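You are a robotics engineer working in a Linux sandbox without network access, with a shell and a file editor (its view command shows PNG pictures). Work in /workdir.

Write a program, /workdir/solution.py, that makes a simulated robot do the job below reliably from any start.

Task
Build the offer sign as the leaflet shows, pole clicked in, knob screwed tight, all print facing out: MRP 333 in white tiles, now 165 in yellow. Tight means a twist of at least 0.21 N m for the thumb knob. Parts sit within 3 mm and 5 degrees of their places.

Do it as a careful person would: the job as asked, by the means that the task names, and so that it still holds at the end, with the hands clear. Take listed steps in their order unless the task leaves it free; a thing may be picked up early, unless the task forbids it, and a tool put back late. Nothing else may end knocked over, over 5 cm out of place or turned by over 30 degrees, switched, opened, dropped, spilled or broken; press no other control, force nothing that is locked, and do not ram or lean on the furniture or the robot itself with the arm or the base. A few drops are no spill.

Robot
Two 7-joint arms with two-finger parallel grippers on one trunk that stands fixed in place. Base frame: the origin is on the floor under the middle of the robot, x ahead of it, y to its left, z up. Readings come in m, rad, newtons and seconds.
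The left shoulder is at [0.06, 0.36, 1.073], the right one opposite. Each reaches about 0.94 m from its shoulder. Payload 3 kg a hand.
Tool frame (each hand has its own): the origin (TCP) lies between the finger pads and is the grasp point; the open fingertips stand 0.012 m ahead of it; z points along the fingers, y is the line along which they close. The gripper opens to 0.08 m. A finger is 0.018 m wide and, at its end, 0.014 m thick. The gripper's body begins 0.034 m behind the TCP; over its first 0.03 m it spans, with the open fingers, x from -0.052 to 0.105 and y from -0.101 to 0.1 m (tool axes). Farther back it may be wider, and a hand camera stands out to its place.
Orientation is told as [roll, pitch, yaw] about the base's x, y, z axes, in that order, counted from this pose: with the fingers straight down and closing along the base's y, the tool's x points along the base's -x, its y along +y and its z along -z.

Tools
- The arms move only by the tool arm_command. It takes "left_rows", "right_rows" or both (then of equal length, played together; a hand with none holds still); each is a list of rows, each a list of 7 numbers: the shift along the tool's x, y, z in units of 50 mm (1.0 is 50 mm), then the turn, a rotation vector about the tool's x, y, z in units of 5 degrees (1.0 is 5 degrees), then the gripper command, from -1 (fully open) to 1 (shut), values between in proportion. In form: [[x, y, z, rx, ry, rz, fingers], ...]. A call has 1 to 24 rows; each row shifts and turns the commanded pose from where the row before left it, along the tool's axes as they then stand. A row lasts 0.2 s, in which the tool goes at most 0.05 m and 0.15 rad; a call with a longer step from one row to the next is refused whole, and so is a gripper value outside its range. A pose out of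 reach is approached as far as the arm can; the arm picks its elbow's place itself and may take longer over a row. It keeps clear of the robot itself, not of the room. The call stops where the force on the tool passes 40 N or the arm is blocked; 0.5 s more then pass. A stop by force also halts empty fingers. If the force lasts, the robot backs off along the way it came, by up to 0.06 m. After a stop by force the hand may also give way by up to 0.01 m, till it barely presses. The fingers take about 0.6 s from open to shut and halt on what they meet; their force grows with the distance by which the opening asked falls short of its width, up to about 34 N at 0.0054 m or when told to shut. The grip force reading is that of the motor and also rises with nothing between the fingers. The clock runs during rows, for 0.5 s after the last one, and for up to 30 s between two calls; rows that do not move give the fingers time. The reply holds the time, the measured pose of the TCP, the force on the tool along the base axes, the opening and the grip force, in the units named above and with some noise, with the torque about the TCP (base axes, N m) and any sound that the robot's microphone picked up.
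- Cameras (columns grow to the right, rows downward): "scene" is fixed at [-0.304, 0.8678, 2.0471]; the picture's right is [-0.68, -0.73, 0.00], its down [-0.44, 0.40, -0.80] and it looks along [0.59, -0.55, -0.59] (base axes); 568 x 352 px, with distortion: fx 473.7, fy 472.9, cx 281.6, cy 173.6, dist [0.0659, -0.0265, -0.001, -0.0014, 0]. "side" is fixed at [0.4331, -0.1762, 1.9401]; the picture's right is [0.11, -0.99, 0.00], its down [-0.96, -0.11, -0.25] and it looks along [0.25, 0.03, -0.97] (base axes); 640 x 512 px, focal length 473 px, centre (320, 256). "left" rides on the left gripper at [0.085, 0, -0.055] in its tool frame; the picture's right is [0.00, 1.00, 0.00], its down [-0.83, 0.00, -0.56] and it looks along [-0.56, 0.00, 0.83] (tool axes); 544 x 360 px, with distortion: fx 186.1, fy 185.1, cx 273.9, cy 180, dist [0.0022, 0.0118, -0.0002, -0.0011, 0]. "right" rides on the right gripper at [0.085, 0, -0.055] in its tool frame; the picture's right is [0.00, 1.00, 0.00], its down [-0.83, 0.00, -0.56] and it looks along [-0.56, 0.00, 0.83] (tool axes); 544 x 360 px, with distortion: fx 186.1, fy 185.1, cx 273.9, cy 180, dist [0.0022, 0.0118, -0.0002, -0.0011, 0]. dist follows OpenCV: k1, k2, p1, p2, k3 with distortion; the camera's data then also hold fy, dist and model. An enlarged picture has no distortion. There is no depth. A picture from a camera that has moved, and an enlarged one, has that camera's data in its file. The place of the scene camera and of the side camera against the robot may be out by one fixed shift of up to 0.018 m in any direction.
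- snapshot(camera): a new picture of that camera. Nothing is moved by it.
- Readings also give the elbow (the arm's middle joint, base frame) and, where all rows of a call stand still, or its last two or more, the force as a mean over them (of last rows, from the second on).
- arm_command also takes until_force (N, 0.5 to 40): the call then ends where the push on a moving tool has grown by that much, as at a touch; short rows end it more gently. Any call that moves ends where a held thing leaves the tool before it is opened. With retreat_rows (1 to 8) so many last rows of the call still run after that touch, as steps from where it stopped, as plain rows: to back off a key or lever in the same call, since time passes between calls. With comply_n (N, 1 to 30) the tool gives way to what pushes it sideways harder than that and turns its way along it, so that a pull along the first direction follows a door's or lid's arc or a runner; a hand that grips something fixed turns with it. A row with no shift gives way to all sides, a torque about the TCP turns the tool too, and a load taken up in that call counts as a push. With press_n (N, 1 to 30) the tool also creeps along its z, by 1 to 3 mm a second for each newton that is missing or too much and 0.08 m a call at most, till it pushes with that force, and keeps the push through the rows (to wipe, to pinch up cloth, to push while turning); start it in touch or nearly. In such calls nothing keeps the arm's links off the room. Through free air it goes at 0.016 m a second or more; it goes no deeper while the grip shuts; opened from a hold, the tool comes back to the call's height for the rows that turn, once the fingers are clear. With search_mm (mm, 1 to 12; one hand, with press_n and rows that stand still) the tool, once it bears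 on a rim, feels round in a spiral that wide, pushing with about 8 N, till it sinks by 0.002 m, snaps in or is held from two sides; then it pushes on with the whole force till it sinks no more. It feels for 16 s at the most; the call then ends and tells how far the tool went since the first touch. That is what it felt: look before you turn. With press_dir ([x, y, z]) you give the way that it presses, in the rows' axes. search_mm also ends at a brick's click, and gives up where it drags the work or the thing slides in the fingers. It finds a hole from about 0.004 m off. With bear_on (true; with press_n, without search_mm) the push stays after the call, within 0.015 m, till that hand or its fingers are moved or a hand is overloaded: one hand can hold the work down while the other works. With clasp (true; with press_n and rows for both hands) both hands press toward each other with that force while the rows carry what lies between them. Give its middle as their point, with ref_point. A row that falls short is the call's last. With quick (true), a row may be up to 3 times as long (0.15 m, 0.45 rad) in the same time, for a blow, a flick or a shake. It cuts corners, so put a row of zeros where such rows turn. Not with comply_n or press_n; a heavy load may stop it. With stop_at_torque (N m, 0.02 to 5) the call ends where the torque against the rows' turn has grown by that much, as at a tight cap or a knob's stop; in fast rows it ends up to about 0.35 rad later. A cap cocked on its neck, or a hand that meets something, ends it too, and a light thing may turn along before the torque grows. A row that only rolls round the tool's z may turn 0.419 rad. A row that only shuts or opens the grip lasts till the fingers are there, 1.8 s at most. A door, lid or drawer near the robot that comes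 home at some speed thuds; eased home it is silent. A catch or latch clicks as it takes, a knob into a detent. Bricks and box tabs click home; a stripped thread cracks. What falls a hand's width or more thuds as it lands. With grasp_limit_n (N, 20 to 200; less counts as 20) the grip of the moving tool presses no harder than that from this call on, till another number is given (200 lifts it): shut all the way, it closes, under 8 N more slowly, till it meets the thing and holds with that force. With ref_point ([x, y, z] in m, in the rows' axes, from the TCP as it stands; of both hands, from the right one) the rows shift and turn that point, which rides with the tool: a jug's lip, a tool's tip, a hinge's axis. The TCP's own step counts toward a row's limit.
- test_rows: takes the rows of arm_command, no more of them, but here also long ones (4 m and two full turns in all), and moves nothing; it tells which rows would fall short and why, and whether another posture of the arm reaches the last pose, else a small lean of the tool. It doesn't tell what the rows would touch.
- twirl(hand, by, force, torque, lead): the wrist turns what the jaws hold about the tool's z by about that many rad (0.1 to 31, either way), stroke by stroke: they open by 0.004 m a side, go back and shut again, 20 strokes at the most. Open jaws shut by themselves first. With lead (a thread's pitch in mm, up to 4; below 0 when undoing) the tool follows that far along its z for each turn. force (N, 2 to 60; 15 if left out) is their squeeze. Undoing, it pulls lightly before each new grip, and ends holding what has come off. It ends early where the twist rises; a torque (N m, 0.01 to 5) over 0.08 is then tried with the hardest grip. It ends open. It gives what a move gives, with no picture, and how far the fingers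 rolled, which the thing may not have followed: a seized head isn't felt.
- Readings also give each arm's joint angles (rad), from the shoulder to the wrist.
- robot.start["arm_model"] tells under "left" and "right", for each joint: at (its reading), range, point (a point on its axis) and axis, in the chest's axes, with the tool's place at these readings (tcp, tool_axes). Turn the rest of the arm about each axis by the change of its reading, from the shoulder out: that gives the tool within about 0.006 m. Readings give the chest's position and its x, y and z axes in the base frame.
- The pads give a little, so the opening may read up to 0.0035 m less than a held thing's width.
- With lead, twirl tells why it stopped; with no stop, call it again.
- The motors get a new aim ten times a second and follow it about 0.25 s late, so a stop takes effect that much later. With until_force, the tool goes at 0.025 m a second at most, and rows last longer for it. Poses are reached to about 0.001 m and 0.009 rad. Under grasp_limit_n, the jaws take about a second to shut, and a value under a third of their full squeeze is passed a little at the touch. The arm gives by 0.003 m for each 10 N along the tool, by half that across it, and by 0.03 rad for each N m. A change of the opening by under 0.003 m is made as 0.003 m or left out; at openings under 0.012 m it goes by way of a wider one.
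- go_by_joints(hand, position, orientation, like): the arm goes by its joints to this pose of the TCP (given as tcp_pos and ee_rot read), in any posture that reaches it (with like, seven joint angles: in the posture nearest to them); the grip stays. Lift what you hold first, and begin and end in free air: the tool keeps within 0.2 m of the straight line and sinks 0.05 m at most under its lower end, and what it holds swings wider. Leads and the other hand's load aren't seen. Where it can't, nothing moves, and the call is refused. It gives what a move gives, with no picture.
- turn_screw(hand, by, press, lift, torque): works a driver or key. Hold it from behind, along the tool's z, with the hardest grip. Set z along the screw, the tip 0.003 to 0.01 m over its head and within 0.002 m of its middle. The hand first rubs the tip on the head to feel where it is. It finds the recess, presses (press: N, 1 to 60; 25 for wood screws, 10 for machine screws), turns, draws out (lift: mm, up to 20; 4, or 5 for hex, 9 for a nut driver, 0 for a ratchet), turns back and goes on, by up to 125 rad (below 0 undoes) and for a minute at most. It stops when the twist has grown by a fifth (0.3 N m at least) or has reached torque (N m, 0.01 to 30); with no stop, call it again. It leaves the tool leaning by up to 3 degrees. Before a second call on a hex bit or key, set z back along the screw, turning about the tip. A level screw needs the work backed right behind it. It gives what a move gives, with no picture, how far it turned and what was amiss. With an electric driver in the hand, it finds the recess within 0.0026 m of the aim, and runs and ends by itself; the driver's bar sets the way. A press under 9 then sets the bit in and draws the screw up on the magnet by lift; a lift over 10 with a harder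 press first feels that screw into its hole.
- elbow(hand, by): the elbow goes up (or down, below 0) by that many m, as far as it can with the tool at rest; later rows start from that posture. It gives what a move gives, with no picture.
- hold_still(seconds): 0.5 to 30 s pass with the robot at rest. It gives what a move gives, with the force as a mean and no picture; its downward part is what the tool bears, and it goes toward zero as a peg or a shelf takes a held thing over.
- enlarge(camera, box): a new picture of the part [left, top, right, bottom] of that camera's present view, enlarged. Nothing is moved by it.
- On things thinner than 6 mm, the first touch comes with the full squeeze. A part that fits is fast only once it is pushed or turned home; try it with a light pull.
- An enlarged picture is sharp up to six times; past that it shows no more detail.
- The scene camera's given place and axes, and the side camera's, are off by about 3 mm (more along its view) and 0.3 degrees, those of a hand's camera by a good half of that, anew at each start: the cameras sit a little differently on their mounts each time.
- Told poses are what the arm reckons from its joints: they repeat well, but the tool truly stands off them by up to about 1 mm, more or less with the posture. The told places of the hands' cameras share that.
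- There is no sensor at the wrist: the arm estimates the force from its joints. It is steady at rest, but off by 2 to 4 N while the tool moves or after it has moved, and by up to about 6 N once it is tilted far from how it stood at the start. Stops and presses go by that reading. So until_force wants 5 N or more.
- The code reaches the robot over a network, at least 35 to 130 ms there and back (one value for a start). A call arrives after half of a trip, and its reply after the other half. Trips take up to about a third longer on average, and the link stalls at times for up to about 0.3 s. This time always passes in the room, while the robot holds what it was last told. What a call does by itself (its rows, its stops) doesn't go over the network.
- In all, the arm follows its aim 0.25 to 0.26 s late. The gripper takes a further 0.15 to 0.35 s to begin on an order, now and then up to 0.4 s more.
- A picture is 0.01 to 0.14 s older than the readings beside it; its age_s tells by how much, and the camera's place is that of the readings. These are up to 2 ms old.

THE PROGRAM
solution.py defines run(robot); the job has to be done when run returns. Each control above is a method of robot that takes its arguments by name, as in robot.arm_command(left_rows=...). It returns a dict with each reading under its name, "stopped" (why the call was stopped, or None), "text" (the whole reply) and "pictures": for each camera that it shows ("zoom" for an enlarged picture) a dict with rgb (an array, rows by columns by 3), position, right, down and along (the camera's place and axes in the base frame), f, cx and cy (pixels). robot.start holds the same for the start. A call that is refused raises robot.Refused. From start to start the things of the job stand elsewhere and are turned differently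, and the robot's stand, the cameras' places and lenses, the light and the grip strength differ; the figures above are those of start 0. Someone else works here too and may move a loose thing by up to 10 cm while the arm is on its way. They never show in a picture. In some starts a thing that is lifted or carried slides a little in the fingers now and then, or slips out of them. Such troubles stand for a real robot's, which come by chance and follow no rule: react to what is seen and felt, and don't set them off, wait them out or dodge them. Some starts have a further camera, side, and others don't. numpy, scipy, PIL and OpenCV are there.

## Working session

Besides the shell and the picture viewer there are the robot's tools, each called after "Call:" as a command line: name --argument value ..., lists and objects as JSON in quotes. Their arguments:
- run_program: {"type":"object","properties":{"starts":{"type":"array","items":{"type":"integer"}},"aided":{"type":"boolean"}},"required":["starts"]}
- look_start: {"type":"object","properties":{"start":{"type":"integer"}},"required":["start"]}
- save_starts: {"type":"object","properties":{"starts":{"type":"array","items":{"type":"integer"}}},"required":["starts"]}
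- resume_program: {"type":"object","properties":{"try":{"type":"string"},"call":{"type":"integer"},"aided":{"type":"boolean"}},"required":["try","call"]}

Start 0 reads:
time: 0.0
left_tcp_pos: [0.5958, 0.2248, 1.1577]
left_ee_rot: [0.0, 0.0, 0.0]
left_wrist_force: [0.0, 0.0, 0.0]
left_torque: [0.0, 0.0, 0.0]
left_finger_gap: 0.08
left_grip_force: 0.1
left_joint angles: [0.138, -0.031, 0.108, 1.881, 0.003, 1.292, 0.244]
left_elbow: [0.13, 0.3411, 1.3908]
right_tcp_pos: [0.5009, -0.3085, 1.1619]
right_ee_rot: [0.0, 0.0, 0.0]
right_wrist_force: [0.0, 0.0, 0.0]
right_torque: [0.0, 0.0, 0.0]
right_finger_gap: 0.08
right_grip_force: 0.1
right_joint angles: [0.031, -0.367, 0.073, 2.222, 0.028, 1.286, 0.093]
right_elbow: [0.0229, -0.3552, 1.3968]
chest position: [-0.0001, -0.0, 1.073]
chest axes: [[1.0, 0.0, 0.0], [0.0, 1.0, 0.0], [0.0, 0.0, 1.0]]
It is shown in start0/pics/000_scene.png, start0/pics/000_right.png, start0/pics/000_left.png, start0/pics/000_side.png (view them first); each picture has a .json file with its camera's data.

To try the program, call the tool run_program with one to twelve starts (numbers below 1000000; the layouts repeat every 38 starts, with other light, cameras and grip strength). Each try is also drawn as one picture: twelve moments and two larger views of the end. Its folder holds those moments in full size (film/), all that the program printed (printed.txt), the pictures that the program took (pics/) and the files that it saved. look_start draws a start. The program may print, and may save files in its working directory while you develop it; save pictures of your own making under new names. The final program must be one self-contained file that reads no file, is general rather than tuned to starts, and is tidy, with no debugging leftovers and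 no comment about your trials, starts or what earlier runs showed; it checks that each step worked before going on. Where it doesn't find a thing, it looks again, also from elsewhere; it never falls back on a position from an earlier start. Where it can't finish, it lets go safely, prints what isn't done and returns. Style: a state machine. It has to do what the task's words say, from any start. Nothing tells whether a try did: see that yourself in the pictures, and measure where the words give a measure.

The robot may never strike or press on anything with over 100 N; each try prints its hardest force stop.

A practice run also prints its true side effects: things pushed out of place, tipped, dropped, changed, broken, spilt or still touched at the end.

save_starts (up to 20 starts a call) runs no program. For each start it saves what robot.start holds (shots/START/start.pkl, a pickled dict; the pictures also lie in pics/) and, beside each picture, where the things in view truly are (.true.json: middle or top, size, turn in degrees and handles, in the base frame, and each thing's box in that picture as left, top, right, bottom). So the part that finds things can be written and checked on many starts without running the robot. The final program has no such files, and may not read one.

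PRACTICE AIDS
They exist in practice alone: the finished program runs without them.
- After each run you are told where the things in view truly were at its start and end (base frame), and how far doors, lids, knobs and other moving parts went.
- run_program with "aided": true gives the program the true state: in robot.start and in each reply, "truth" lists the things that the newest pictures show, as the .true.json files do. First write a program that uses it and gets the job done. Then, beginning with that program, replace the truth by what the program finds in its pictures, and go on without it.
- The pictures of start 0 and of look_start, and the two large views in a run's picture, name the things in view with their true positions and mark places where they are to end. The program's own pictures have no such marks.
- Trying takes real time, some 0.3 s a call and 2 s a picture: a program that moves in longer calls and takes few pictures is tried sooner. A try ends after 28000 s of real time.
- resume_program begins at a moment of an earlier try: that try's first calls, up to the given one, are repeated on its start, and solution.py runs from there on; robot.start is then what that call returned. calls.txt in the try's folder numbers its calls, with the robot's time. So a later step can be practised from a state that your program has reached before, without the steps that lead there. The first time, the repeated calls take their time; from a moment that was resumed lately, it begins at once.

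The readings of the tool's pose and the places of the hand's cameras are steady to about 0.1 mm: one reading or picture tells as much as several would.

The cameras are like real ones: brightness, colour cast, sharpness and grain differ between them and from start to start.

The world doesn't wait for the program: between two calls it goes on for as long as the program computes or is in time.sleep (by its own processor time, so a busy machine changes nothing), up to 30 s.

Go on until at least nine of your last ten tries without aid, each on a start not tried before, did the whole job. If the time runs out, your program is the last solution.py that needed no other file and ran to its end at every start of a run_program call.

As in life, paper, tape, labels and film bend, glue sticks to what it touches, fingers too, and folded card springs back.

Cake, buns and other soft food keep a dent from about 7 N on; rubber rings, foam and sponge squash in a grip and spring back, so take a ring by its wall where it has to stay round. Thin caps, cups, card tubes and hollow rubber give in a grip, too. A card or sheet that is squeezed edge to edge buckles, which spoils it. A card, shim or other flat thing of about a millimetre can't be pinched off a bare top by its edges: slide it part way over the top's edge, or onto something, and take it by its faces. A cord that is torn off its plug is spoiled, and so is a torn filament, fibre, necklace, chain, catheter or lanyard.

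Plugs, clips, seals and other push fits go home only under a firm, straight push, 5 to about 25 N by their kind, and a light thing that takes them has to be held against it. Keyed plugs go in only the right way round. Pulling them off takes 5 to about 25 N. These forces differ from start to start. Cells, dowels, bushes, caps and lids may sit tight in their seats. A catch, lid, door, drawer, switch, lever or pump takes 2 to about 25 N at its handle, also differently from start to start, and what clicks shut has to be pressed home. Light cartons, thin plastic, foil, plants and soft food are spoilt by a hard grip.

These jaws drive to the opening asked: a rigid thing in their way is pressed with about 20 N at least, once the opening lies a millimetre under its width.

```bash
cd /workdir; ls -laR . | head -50; for f in start0/pics/*.json; do echo $f; cat $f; echo; done; nproc; free -g; python3 -V; pip list 2>/dev/null
```

```text
.:
total 16
drwxr-xr-x  4 agent agent 4096 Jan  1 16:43 .
drwxr-xr-x 22 root  root  4096 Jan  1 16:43 ..
drwxr-xr-x  2 agent agent 4096 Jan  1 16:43 pics
drwxr-xr-x  3 agent agent 4096 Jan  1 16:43 start0

./pics:
total 8
drwxr-xr-x 2 agent agent 4096 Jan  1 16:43 .
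drwxr-xr-x 4 agent agent 4096 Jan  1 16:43 ..

./start0:
total 12
drwxr-xr-x 3 agent agent 4096 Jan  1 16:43 .
drwxr-xr-x 4 agent agent 4096 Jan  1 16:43 ..
drwxr-xr-x 2 agent agent 4096 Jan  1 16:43 pics

./start0/pics:
total 1312
drwxr-xr-x 2 agent agent   4096 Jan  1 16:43 .
drwxr-xr-x 3 agent agent   4096 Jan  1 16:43 ..
-rw-r--r-- 1 agent agent    274 Jan  1  1970 000_left.json
-rw-r--r-- 1 agent agent 239454 Jan  1  1970 000_left.png
-rw-r--r-- 1 agent agent    277 Jan  1  1970 000_right.json
-rw-r--r-- 1 agent agent 265690 Jan  1  1970 000_right.png
-rw-r--r-- 1 agent agent    278 Jan  1  1970 000_scene.json
-rw-r--r-- 1 agent agent 351199 Jan  1  1970 000_scene.png
-rw-r--r-- 1 agent agent    198 Jan  1  1970 000_side.json
-rw-r--r-- 1 agent agent 457517 Jan  1  1970 000_side.png
start0/pics/000_left.json
{"position": [0.5112, 0.2245, 1.2126], "right": [0.0003, 1.0, -0.0004], "down": [0.8265, -0.0001, 0.563], "along": [0.563, -0.0005, -0.8265], "f": 186.1, "cx": 273.9, "cy": 180.0, "fy": 185.1, "dist": [0.0022, 0.0118, -0.0002, -0.0011, 0], "model": "radial", "age_s": 0.119}
start0/pics/000_right.json
{"position": [0.4164, -0.3094, 1.2177], "right": [-0.0004, 1.0, -0.0005], "down": [0.8263, 0.0006, 0.5632], "along": [0.5632, -0.0002, -0.8263], "f": 186.1, "cx": 273.9, "cy": 180.0, "fy": 185.1, "dist": [0.0022, 0.0118, -0.0002, -0.0011, 0], "model": "radial", "age_s": 0.099}
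start0/pics/000_scene.json
{"position": [-0.304, 0.8678, 2.0471], "right": [-0.6801, -0.7331, 0.0], "down": [-0.4351, 0.4036, -0.8049], "along": [0.5901, -0.5474, -0.5935], "f": 473.7, "cx": 281.6, "cy": 173.6, "fy": 472.9, "dist": [0.0659, -0.0265, -0.001, -0.0014, 0], "model": "radial", "age_s": 0.119}
start0/pics/000_side.json
{"position": [0.4331, -0.1762, 1.9401], "right": [0.1086, -0.9941, 0.0], "down": [-0.9629, -0.1052, -0.2487], "along": [0.2472, 0.027, -0.9686], "f": 473.4, "cx": 320.0, "cy": 256.0, "age_s": 0.121}
2
               total        used        free      shared  buff/cache   available
Mem:               3           0           3           0           0           3
Swap:              0           0           0
Python 3.13.15
```

View /workdir/start0/pics/000_scene.png

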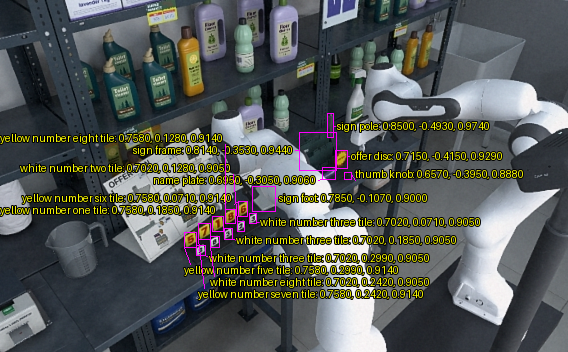

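View /workdir/start0/pics/000_side.png

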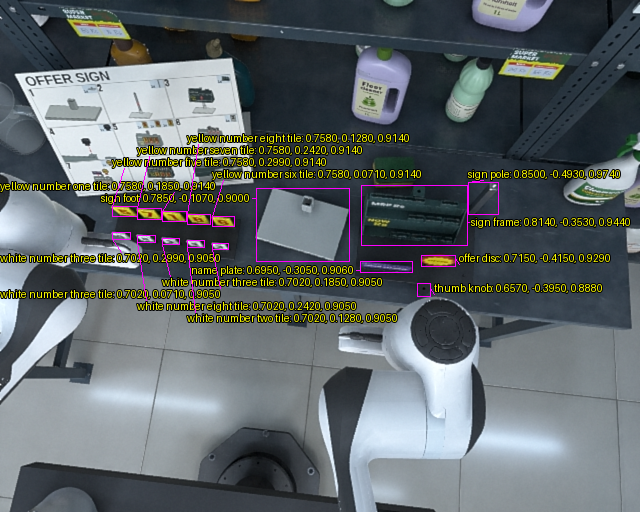

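View /workdir/start0/pics/000_left.png

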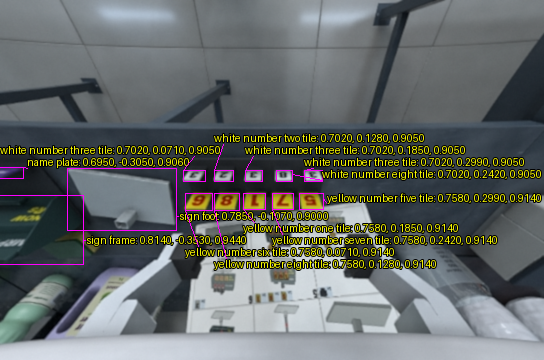

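View /workdir/start0/pics/000_right.png

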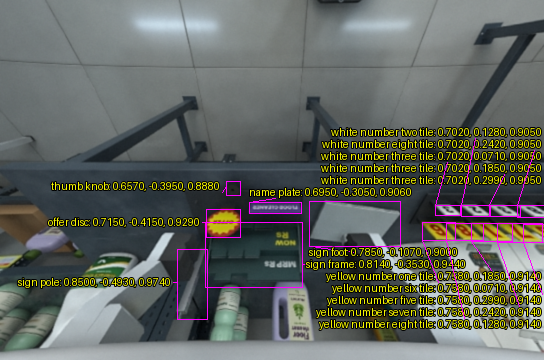

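Call:
save_starts --starts '[0,1,2,3,4,5,6,7,8,9,10,11,12,13,14,15,16,17,18,19]'

```text
shots/0: start.pkl, pics/000_scene.true.json, pics/000_right.true.json, pics/000_left.true.json, pics/000_side.true.json
shots/1: start.pkl, pics/000_scene.true.json, pics/000_right.true.json, pics/000_left.true.json, pics/000_side.true.json
shots/2: start.pkl, pics/000_scene.true.json, pics/000_right.true.json, pics/000_left.true.json, pics/000_side.true.json
shots/3: start.pkl, pics/000_scene.true.json, pics/000_right.true.json, pics/000_left.true.json, pics/000_side.true.json
shots/4: start.pkl, pics/000_scene.true.json, pics/000_right.true.json, pics/000_left.true.json, pics/000_side.true.json
shots/5: start.pkl, pics/000_scene.true.json, pics/000_right.true.json, pics/000_left.true.json, pics/000_side.true.json
shots/6: start.pkl, pics/000_scene.true.json, pics/000_right.true.json, pics/000_left.true.json, pics/000_side.true.json
shots/7: start.pkl, pics/000_scene.true.json, pics/000_right.true.json, pics/000_left.true.json, pics/000_side.true.json
shots/8: start.pkl, pics/000_scene.true.json, pics/000_right.true.json, pics/000_left.true.json, pics/000_side.true.json
shots/9: start.pkl, pics/000_scene.true.json, pics/000_right.true.json, pics/000_left.true.json, pics/000_side.true.json
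shots/10: start.pkl, pics/000_scene.true.json, pics/000_right.true.json, pics/000_left.true.json, pics/000_side.true.json
shots/11: start.pkl, pics/000_scene.true.json, pics/000_right.true.json, pics/000_left.true.json, pics/000_side.true.json
shots/12: start.pkl, pics/000_scene.true.json, pics/000_right.true.json, pics/000_left.true.json, pics/000_side.true.json
shots/13: start.pkl, pics/000_scene.true.json, pics/000_right.true.json, pics/000_left.true.json, pics/000_side.true.json
shots/14: start.pkl, pics/000_scene.true.json, pics/000_right.true.json, pics/000_left.true.json, pics/000_side.true.json
shots/15: start.pkl, pics/000_scene.true.json, pics/000_right.true.json, pics/000_left.true.json, pics/000_side.true.json
shots/16: start.pkl, pics/000_scene.true.json, pics/000_right.true.json, pics/000_left.true.json, pics/000_side.true.json
shots/17: start.pkl, pics/000_scene.true.json, pics/000_right.true.json, pics/000_left.true.json, pics/000_side.true.json
shots/18: start.pkl, pics/000_scene.true.json, pics/000_right.true.json, pics/000_left.true.json, pics/000_side.true.json
shots/19: start.pkl, pics/000_scene.true.json, pics/000_right.true.json, pics/000_left.true.json, pics/000_side.true.json
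```

Call:
look_start --start 1

```text
time: 0.0
left_tcp_pos: [0.5518, 0.2113, 1.119]
left_ee_rot: [0.0, 0.002, 0.002]
left_wrist_force: [0.0, 0.0, 0.0]
left_torque: [0.0, 0.0, 0.0]
left_finger_gap: 0.0799
left_grip_force: 0.0
left_joint angles: [0.197, -0.134, 0.091, 2.098, 0.014, 1.178, 0.284]
left_elbow: [0.097, 0.345, 1.3969]
right_tcp_pos: [0.64, -0.2482, 1.1829]
right_ee_rot: [0.0, 0.0, -0.002]
right_wrist_force: [0.0, 0.0, 0.0]
right_torque: [0.0, 0.0, 0.0]
right_finger_gap: 0.0799
right_grip_force: 0.2
right_joint angles: [0.108, 0.087, 0.087, 1.672, -0.009, 1.382, 0.197]
right_elbow: [0.168, -0.3409, 1.3809]
chest position: [0.0001, 0.0, 1.0729]
chest axes: [[1.0, 0.0, 0.0], [0.0, 1.0, 0.0], [0.0, 0.0, 1.0]]
pictures: runs/002_start1/pics/000_scene.png, runs/002_start1/pics/000_right.png, runs/002_start1/pics/000_left.png, runs/002_start1/pics/000_side.png
```

```bash
cd /workdir; cat shots/0/pics/000_side.true.json; echo; python3 -c "
import pickle
d=pickle.load(open('shots/0/start.pkl','rb'))
for k,v in d.items():
    if k=='pictures':
        for c,p in v.items(): print(c,{a:(b.shape if a=='rgb' else b) for a,b in p.items()})
    else: print(k,repr(v))
"; ls shots/0/pics
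```

```text
{"time_s": 0.0, "things": [{"name": "sign foot", "centre": [0.785, -0.107, 0.9], "size": [0.19, 0.13, 0.048], "yaw": -101.0, "tilt": 0, "foot_top_z": [0.876, 0.924], "box": [256, 188, 349, 261]}, {"name": "sign frame", "centre": [0.814, -0.353, 0.944], "size": [0.214, 0.086, 0.121], "yaw": -90.0, "tilt": 0, "foot_top_z": [0.884, 1.005], "box": [361, 185, 467, 245]}, {"name": "name plate", "centre": [0.695, -0.305, 0.906], "size": [0.11, 0.004, 0.045], "yaw": -90.0, "tilt": 0, "foot_top_z": [0.884, 0.929], "box": [360, 261, 412, 272]}, {"name": "offer disc", "centre": [0.715, -0.415, 0.929], "size": [0.072, 0.004, 0.091], "yaw": -90.0, "tilt": 0, "foot_top_z": [0.884, 0.975], "box": [421, 255, 455, 266]}, {"name": "white number three tile", "centre": [0.702, 0.299, 0.905], "size": [0.03, 0.004, 0.043], "yaw": -90.0, "tilt": 0, "foot_top_z": [0.884, 0.927], "box": [112, 232, 130, 239]}, {"name": "white number three tile", "centre": [0.702, 0.185, 0.905], "size": [0.03, 0.004, 0.043], "yaw": -90.0, "tilt": 0, "foot_top_z": [0.884, 0.927], "box": [162, 238, 179, 244]}, {"name": "white number three tile", "centre": [0.702, 0.071, 0.905], "size": [0.03, 0.004, 0.043], "yaw": -90.0, "tilt": 0, "foot_top_z": [0.884, 0.927], "box": [212, 243, 228, 249]}, {"name": "yellow number one tile", "centre": [0.758, 0.185, 0.914], "size": [0.04, 0.004, 0.061], "yaw": -90.0, "tilt": 0, "foot_top_z": [0.884, 0.945], "box": [162, 211, 186, 221]}, {"name": "yellow number six tile", "centre": [0.758, 0.071, 0.914], "size": [0.04, 0.004, 0.061], "yaw": -90.0, "tilt": 0, "foot_top_z": [0.884, 0.945], "box": [212, 216, 234, 226]}, {"name": "yellow number five tile", "centre": [0.758, 0.299, 0.914], "size": [0.04, 0.004, 0.061], "yaw": -90.0, "tilt": 0, "foot_top_z": [0.884, 0.945], "box":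 [112, 206, 137, 216]}, {"name": "sign pole", "centre": [0.85, -0.493, 0.974], "size": [0.016, 0.016, 0.181], "yaw": -90.0, "tilt": 0, "foot_top_z": [0.884, 1.065], "box": [468, 182, 498, 214]}, {"name": "thumb knob", "centre": [0.657, -0.395, 0.888], "size": [0.028, 0.028, 0.024], "yaw": -45.0, "tilt": 0, "foot_top_z": [0.876, 0.9], "box": [417, 283, 430, 296]}, {"name": "white number eight tile", "centre": [0.702, 0.242, 0.905], "size": [0.03, 0.004, 0.043], "yaw": -90.0, "tilt": 0, "foot_top_z": [0.884, 0.927], "box": [137, 235, 155, 242]}, {"name": "white number two tile", "centre": [0.702, 0.128, 0.905], "size": [0.03, 0.004, 0.043], "yaw": -90.0, "tilt": 0, "foot_top_z": [0.884, 0.927], "box": [187, 240, 204, 247]}, {"name": "yellow number seven tile", "centre": [0.758, 0.242, 0.914], "size": [0.04, 0.004, 0.061], "yaw": -90.0, "tilt": 0, "foot_top_z": [0.884, 0.945], "box": [137, 208, 161, 219]}, {"name": "yellow number eight tile", "centre": [0.758, 0.128, 0.914], "size": [0.04, 0.004, 0.061], "yaw": -90.0, "tilt": 0, "foot_top_z": [0.884, 0.945], "box": [187, 214, 210, 224]}]}
stopped None
text 'time: 0.0\nleft_tcp_pos: [0.5958, 0.2248, 1.1577]\nleft_ee_rot: [0.0, 0.0, 0.0]\nleft_wrist_force: [0.0, 0.0, 0.0]\nleft_torque: [0.0, 0.0, 0.0]\nleft_finger_gap: 0.08\nleft_grip_force: 0.1\nleft_joint angles: [0.138, -0.031, 0.108, 1.881, 0.003, 1.292, 0.244]\nleft_elbow: [0.13, 0.3411, 1.3908]\nright_tcp_pos: [0.5009, -0.3085, 1.1619]\nright_ee_rot: [0.0, 0.0, 0.0]\nright_wrist_force: [0.0, 0.0, 0.0]\nright_torque: [0.0, 0.0, 0.0]\nright_finger_gap: 0.08\nright_grip_force: 0.1\nright_joint angles: [0.031, -0.367, 0.073, 2.222, 0.028, 1.286, 0.093]\nright_elbow: [0.0229, -0.3552, 1.3968]\nchest position: [-0.0001, -0.0, 1.073]\nchest axes: [[1.0, 0.0, 0.0], [0.0, 1.0, 0.0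], [0.0, 0.0, 1.0]]'
time 0.0
left_tcp_pos [0.5958, 0.2248, 1.1577]
left_ee_rot [0.0, 0.0, 0.0]
left_wrist_force [0.0, 0.0, 0.0]
left_torque [0.0, 0.0, 0.0]
left_finger_gap 0.08
left_grip_force 0.1
left_joint angles [0.138, -0.031, 0.108, 1.881, 0.003, 1.292, 0.244]
left_elbow [0.13, 0.3411, 1.3908]
right_tcp_pos [0.5009, -0.3085, 1.1619]
right_ee_rot [0.0, 0.0, 0.0]
right_wrist_force [0.0, 0.0, 0.0]
right_torque [0.0, 0.0, 0.0]
right_finger_gap 0.08
right_grip_force 0.1
right_joint angles [0.031, -0.367, 0.073, 2.222, 0.028, 1.286, 0.093]
right_elbow [0.0229, -0.3552, 1.3968]
chest position [-0.0001, -0.0, 1.073]
chest axes [[1.0, 0.0, 0.0], [0.0, 1.0, 0.0], [0.0, 0.0, 1.0]]
scene {'position': array([-0.304 ,  0.8678,  2.0471]), 'right': array([-0.6801, -0.7331,  0.    ]), 'down': array([-0.4351,  0.4036, -0.8049]), 'along': array([ 0.5901, -0.5474, -0.5935]), 'f': 473.7, 'cx': 281.6, 'cy': 173.6, 'fy': 472.9, 'dist': array([ 0.0659, -0.0265, -0.001 , -0.0014,  0.    ]), 'model': 'radial', 'age_s': 0.119, 'rgb': (352, 568, 3)}
right {'position': array([ 0.4164, -0.3094,  1.2177]), 'right': array([-4.e-04,  1.e+00, -5.e-04]), 'down': array([8.263e-01, 6.000e-04, 5.632e-01]), 'along': array([ 5.632e-01, -2.000e-04, -8.263e-01]), 'f': 186.1, 'cx': 273.9, 'cy': 180.0, 'fy': 185.1, 'dist': array([ 0.0022,  0.0118, -0.0002, -0.0011,  0.    ]), 'model': 'radial', 'age_s': 0.099, 'rgb': (360, 544, 3)}
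left {'position': array([0.5112, 0.2245, 1.2126]), 'right': array([ 3.e-04,  1.e+00, -4.e-04]), 'down': array([ 8.265e-01, -1.000e-04,  5.630e-01]), 'along': array([ 5.630e-01, -5.000e-04, -8.265e-01]), 'f': 186.1, 'cx': 273.9, 'cy': 180.0, 'fy': 185.1, 'dist': array([ 0.0022,  0.0118, -0.0002, -0.0011,  0.    ]), 'model': 'radial', 'age_s': 0.119, 'rgb': (360, 544, 3)}
side {'position': array([ 0.4331, -0.1762,  1.9401]), 'right': array([ 0.1086, -0.9941,  0.    ]), 'down': array([-0.9629, -0.1052, -0.2487]), 'along': array([ 0.2472,  0.027 , -0.9686]), 'f': 473.4, 'cx': 320.0, 'cy': 256.0, 'age_s': 0.121, 'rgb': (512, 640, 3)}
arm_model {'left': {'at': [0.13718, -0.03089, 0.10873, 1.88112, 0.00332, 1.29102, 0.24452], 'range': [[-2.86234, 2.86234], [-1.72788, 1.72788], [-2.86234, 2.86234], [0.10472, 3.03687], [-2.86234, 2.86234], [-0.57596, 3.12414], [-3.64774, 2.07694]], 'point': [[0.06, 0.36, 0.0], [0.06, 0.36, 0.0], [0.0503, 0.3613, 0.3158], [0.1303, 0.3413, 0.3184], [0.5104, 0.246, 0.2917], [0.5104, 0.246, 0.2917], [0.5958, 0.2246, 0.1847]], 'axis': [[0.0, 0.0, -1.0], [0.1367, 0.9906, 0.0], [0.0307, -0.0042, -0.9995], [0.2434, 0.9699, 0.0034], [-0.9325, 0.233, 0.276], [0.2425, 0.9702, 0.0001], [-0.0002, -0.0001, 1.0]], 'slides': [False, False, False, False, False, False, False], 'tcp': [0.5958, 0.2247, 0.0847], 'tool_axes': [[-1.0, 0.0004, -0.0002], [0.0004, 1.0, 0.0001], [0.0002, 0.0001, -1.0]]}, 'right': {'at': [0.03176, -0.36652, 0.0733, 2.22093, 0.02723, 1.28561, 0.09233], 'range': [[-2.86234, 2.86234], [-1.72788, 1.72788], [-2.86234, 2.86234], [0.10472, 3.03687], [-2.86234, 2.86234], [-0.57596, 3.12414], [-3.64774, 2.07694]], 'point': [[0.06, -0.36, 0.0], [0.06, -0.36, 0.0], [-0.0532, -0.3636, 0.295], [0.0234, -0.3551, 0.3245], [0.4132, -0.3167, 0.2959], [0.4132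, -0.3167, 0.2959], [0.5009, -0.3085, 0.1889]], 'axis': [[0.0, 0.0, 1.0], [-0.0317, 0.9995, 0.0], [-0.3582, -0.0114, 0.9336], [-0.1, 0.9946, -0.0263], [0.9557, 0.0887, -0.2807], [-0.0925, 0.9957, -0.0002], [0.0008, -0.0001, -1.0]], 'slides': [False, False, False, False, False, False, False], 'tcp': [0.501, -0.3085, 0.0889], 'tool_axes': [[-1.0, -0.0003, -0.0008], [-0.0003, 1.0, -0.0001], [0.0008, -0.0001, -1.0]]}}
000_left.json
000_left.png
000_left.true.json
000_right.json
000_right.png
000_right.true.json
000_scene.json
000_scene.png
000_scene.true.json
000_side.json
000_side.png
000_side.true.json
```

View /workdir/runs/002_start1/pics/000_side.png

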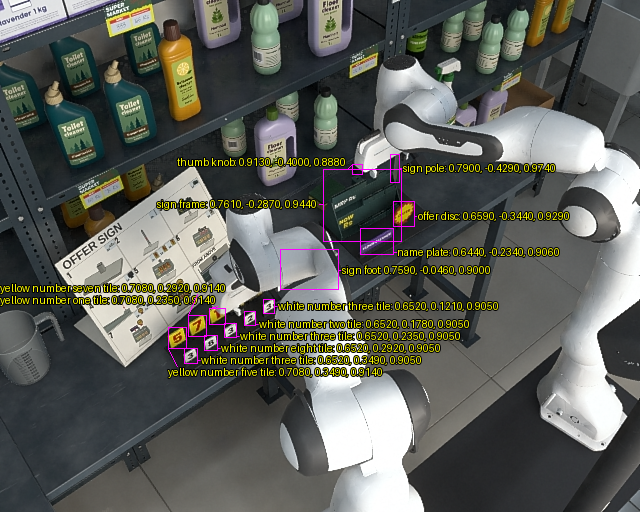

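Call:
save_starts --starts '[20,21,22,23,24,25,26,27,28,29,30,31,32,33,34,35,36,37]'

```text
shots/20: start.pkl, pics/000_scene.true.json, pics/000_right.true.json, pics/000_left.true.json, pics/000_side.true.json
shots/21: start.pkl, pics/000_scene.true.json, pics/000_right.true.json, pics/000_left.true.json, pics/000_side.true.json
shots/22: start.pkl, pics/000_scene.true.json, pics/000_right.true.json, pics/000_left.true.json, pics/000_side.true.json
shots/23: start.pkl, pics/000_scene.true.json, pics/000_right.true.json, pics/000_left.true.json, pics/000_side.true.json
shots/24: start.pkl, pics/000_scene.true.json, pics/000_right.true.json, pics/000_left.true.json, pics/000_side.true.json
shots/25: start.pkl, pics/000_scene.true.json, pics/000_right.true.json, pics/000_left.true.json, pics/000_side.true.json
shots/26: start.pkl, pics/000_scene.true.json, pics/000_right.true.json, pics/000_left.true.json, pics/000_side.true.json
shots/27: start.pkl, pics/000_scene.true.json, pics/000_right.true.json, pics/000_left.true.json, pics/000_side.true.json
shots/28: start.pkl, pics/000_scene.true.json, pics/000_right.true.json, pics/000_left.true.json, pics/000_side.true.json
shots/29: start.pkl, pics/000_scene.true.json, pics/000_right.true.json, pics/000_left.true.json, pics/000_side.true.json
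shots/30: start.pkl, pics/000_scene.true.json, pics/000_right.true.json, pics/000_left.true.json, pics/000_side.true.json
shots/31: start.pkl, pics/000_scene.true.json, pics/000_right.true.json, pics/000_left.true.json, pics/000_side.true.json
shots/32: start.pkl, pics/000_scene.true.json, pics/000_right.true.json, pics/000_left.true.json, pics/000_side.true.json
shots/33: start.pkl, pics/000_scene.true.json, pics/000_right.true.json, pics/000_left.true.json, pics/000_side.true.json
shots/34: start.pkl, pics/000_scene.true.json, pics/000_right.true.json, pics/000_left.true.json, pics/000_side.true.json
shots/35: start.pkl, pics/000_scene.true.json, pics/000_right.true.json, pics/000_left.true.json, pics/000_side.true.json
shots/36: start.pkl, pics/000_scene.true.json, pics/000_right.true.json, pics/000_left.true.json, pics/000_side.true.json
shots/37: start.pkl, pics/000_scene.true.json, pics/000_right.true.json, pics/000_left.true.json, pics/000_side.true.json
```

```bash
cd /workdir; cat > tab.py <<'E'
import json,glob,pickle,os
def truth(s):
    T={}
    for f in glob.glob(f'shots/{s}/pics/*.true.json'):
        for t in json.load(open(f))['things']:
            T[(t['name'],tuple(t['centre']))]=t
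    return list(T.values())
if __name__=='__main__':
  for s in range(38):
    if not os.path.exists(f'shots/{s}'): continue
    d=pickle.load(open(f'shots/{s}/start.pkl','rb'))
    T=truth(s)
    print('START',s,list(d['pictures']),d['chest position'],{c:(p['rgb'].shape[:2],p['f']) for c,p in d['pictures'].items()}, d['pictures']['scene']['position'])
    o=[]
    for t in sorted(T,key=lambda t:(('tile' in t['name']),t['name'][:5] if 'tile' in t['name'] else t['name'],t['centre'][1])):
        if 'tile' in t['name']: o.append(t['name'][0]+t['name'].split()[2]+str(t['centre'][:2]))
        else: print('   ',t['name'],t['centre'],t['size'],t['yaw'],t['tilt'])
    print('   ',' '.join(o))
E
python3 tab.py | head -170
```

```text
START 0 ['scene', 'right', 'left', 'side'] [-0.0001, -0.0, 1.073] {'scene': ((352, 568), 473.7), 'right': ((360, 544), 186.1), 'left': ((360, 544), 186.1), 'side': ((512, 640), 473.4)} [-0.304   0.8678  2.0471]
    name plate [0.695, -0.305, 0.906] [0.11, 0.004, 0.045] -90.0 0
    offer disc [0.715, -0.415, 0.929] [0.072, 0.004, 0.091] -90.0 0
    sign foot [0.785, -0.107, 0.9] [0.19, 0.13, 0.048] -101.0 0
    sign frame [0.814, -0.353, 0.944] [0.214, 0.086, 0.121] -90.0 0
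    sign pole [0.85, -0.493, 0.974] [0.016, 0.016, 0.181] -90.0 0
    thumb knob [0.657, -0.395, 0.888] [0.028, 0.028, 0.024] -45.0 0
    wthree[0.702, 0.071] wtwo[0.702, 0.128] wthree[0.702, 0.185] weight[0.702, 0.242] wthree[0.702, 0.299] ysix[0.758, 0.071] yeight[0.758, 0.128] yone[0.758, 0.185] yseven[0.758, 0.242] yfive[0.758, 0.299]
START 1 ['scene', 'right', 'left', 'side'] [0.0001, 0.0, 1.0729] {'scene': ((352, 568), 343.0), 'right': ((360, 544), 186.1), 'left': ((360, 544), 186.1), 'side': ((512, 640), 703.4)} [0.5873 0.6647 1.714 ]
    name plate [0.644, -0.234, 0.906] [0.11, 0.004, 0.045] -93.0 0
    offer disc [0.659, -0.344, 0.929] [0.072, 0.004, 0.091] -93.0 0
    sign foot [0.759, -0.046, 0.9] [0.19, 0.13, 0.048] -91.0 0
    sign frame [0.761, -0.287, 0.944] [0.214, 0.086, 0.121] -93.0 0
    sign pole [0.79, -0.429, 0.974] [0.016, 0.016, 0.181] -93.0 0
    thumb knob [0.913, -0.4, 0.888] [0.028, 0.028, 0.024] -25.0 0
    wthree[0.652, 0.121] wtwo[0.652, 0.178] wthree[0.652, 0.235] weight[0.652, 0.292] wthree[0.652, 0.349] ysix[0.708, 0.121] yeight[0.708, 0.178] yone[0.708, 0.235] yseven[0.708, 0.292] yfive[0.708, 0.349]
START 2 ['scene', 'right', 'left', 'side'] [0.0001, -0.0, 1.0732] {'scene': ((352, 568), 304.4), 'right': ((360, 544), 186.1), 'left': ((360, 544), 186.1), 'side': ((512, 640), 703.4)} [ 0.6798 -0.6723  1.7455]
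    name plate [0.695, -0.155, 0.906] [0.11, 0.004, 0.045] -90.0 0
    offer disc [0.715, -0.265, 0.929] [0.072, 0.004, 0.091] -90.0 0
    sign foot [0.764, 0.04, 0.9] [0.19, 0.13, 0.048] -75.0 0
    sign frame [0.814, -0.203, 0.944] [0.214, 0.086, 0.121] -90.0 0
    sign pole [0.85, -0.343, 0.974] [0.016, 0.016, 0.181] -90.0 0
    thumb knob [0.882, -0.422, 0.888] [0.028, 0.028, 0.024] 46.0 0
    nholder[0.73, 0.335] wthree[0.702, 0.221] wtwo[0.702, 0.278] wthree[0.702, 0.335] weight[0.702, 0.392] wthree[0.702, 0.449] ysix[0.758, 0.221] yone[0.758, 0.335] yseven[0.758, 0.392] yfive[0.758, 0.449]
START 3 ['scene', 'right', 'left', 'side'] [-0.0001, 0.0001, 1.073] {'scene': ((352, 568), 473.7), 'right': ((360, 544), 186.1), 'left': ((360, 544), 186.1), 'side': ((512, 640), 594.2)} [ 0.4381 -1.1429  1.6737]
    name plate [0.695, -0.205, 0.906] [0.11, 0.004, 0.045] -90.0 0
    offer disc [0.715, -0.315, 0.929] [0.072, 0.004, 0.091] -90.0 0
    sign foot [0.776, -0.02, 0.9] [0.19, 0.13, 0.048] -86.0 0
    sign frame [0.814, -0.253, 0.944] [0.214, 0.086, 0.121] -90.0 0
    sign pole [0.85, -0.393, 0.974] [0.016, 0.016, 0.181] -90.0 0
    thumb knob [0.696, -0.474, 0.888] [0.028, 0.028, 0.024] -43.0 0
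    wthree[0.702, 0.171] wtwo[0.702, 0.228] wthree[0.702, 0.285] weight[0.702, 0.342] wthree[0.702, 0.399] ysix[0.758, 0.171] yeight[0.758, 0.228] yone[0.758, 0.285] yseven[0.758, 0.342] yfive[0.758, 0.399]
START 4 ['scene', 'right', 'left', 'side'] [0.0, 0.0, 1.0729] {'scene': ((352, 568), 379.0), 'right': ((360, 544), 186.1), 'left': ((360, 544), 186.1), 'side': ((512, 640), 703.4)} [0.4211 0.5864 1.8046]
    name plate [0.648, -0.171, 0.906] [0.11, 0.004, 0.045] -90.0 0
    offer disc [0.669, -0.281, 0.929] [0.072, 0.004, 0.091] -90.0 0
    sign foot [0.746, 0.04, 0.9] [0.19, 0.13, 0.048] -94.0 0
    sign frame [0.767, -0.218, 0.944] [0.214, 0.086, 0.121] -90.0 0
    sign pole [0.804, -0.358, 0.974] [0.016, 0.016, 0.181] -90.0 0
    thumb knob [0.911, -0.294, 0.888] [0.028, 0.028, 0.024] -79.0 0
    nholder[0.68, 0.335] wthree[0.652, 0.221] wtwo[0.652, 0.278] wthree[0.652, 0.335] weight[0.652, 0.392] wthree[0.652, 0.449] ysix[0.708, 0.221] yone[0.708, 0.335] yseven[0.708, 0.392] yfive[0.708, 0.449]
START 5 ['scene', 'right', 'left', 'side'] [-0.0001, -0.0, 1.0729] {'scene': ((352, 568), 473.7), 'right': ((360, 544), 186.1), 'left': ((360, 544), 186.1), 'side': ((512, 640), 703.4)} [0.3894 0.7781 2.066 ]
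    name plate [0.648, -0.231, 0.906] [0.11, 0.004, 0.045] -97.0 0
    offer disc [0.654, -0.343, 0.929] [0.072, 0.004, 0.091] -97.0 0
    sign foot [0.74, -0.008, 0.9] [0.19, 0.13, 0.048] -90.0 0
    sign frame [0.763, -0.296, 0.944] [0.214, 0.086, 0.121] 85.0 0
    sign parts holder [0.713, -0.31, 0.895] [0.27, 0.2, 0.038] -97.0 0
    sign pole [0.778, -0.437, 0.974] [0.016, 0.016, 0.181] -97.0 0Traceback (most recent call last):
  File "/workdir/tab.py", line 17, in <module>
    else: print('   ',t['name'],t['centre'],t['size'],t['yaw'],t['tilt'])
                                            ~^^^^^^^^
KeyError: 'size'
```

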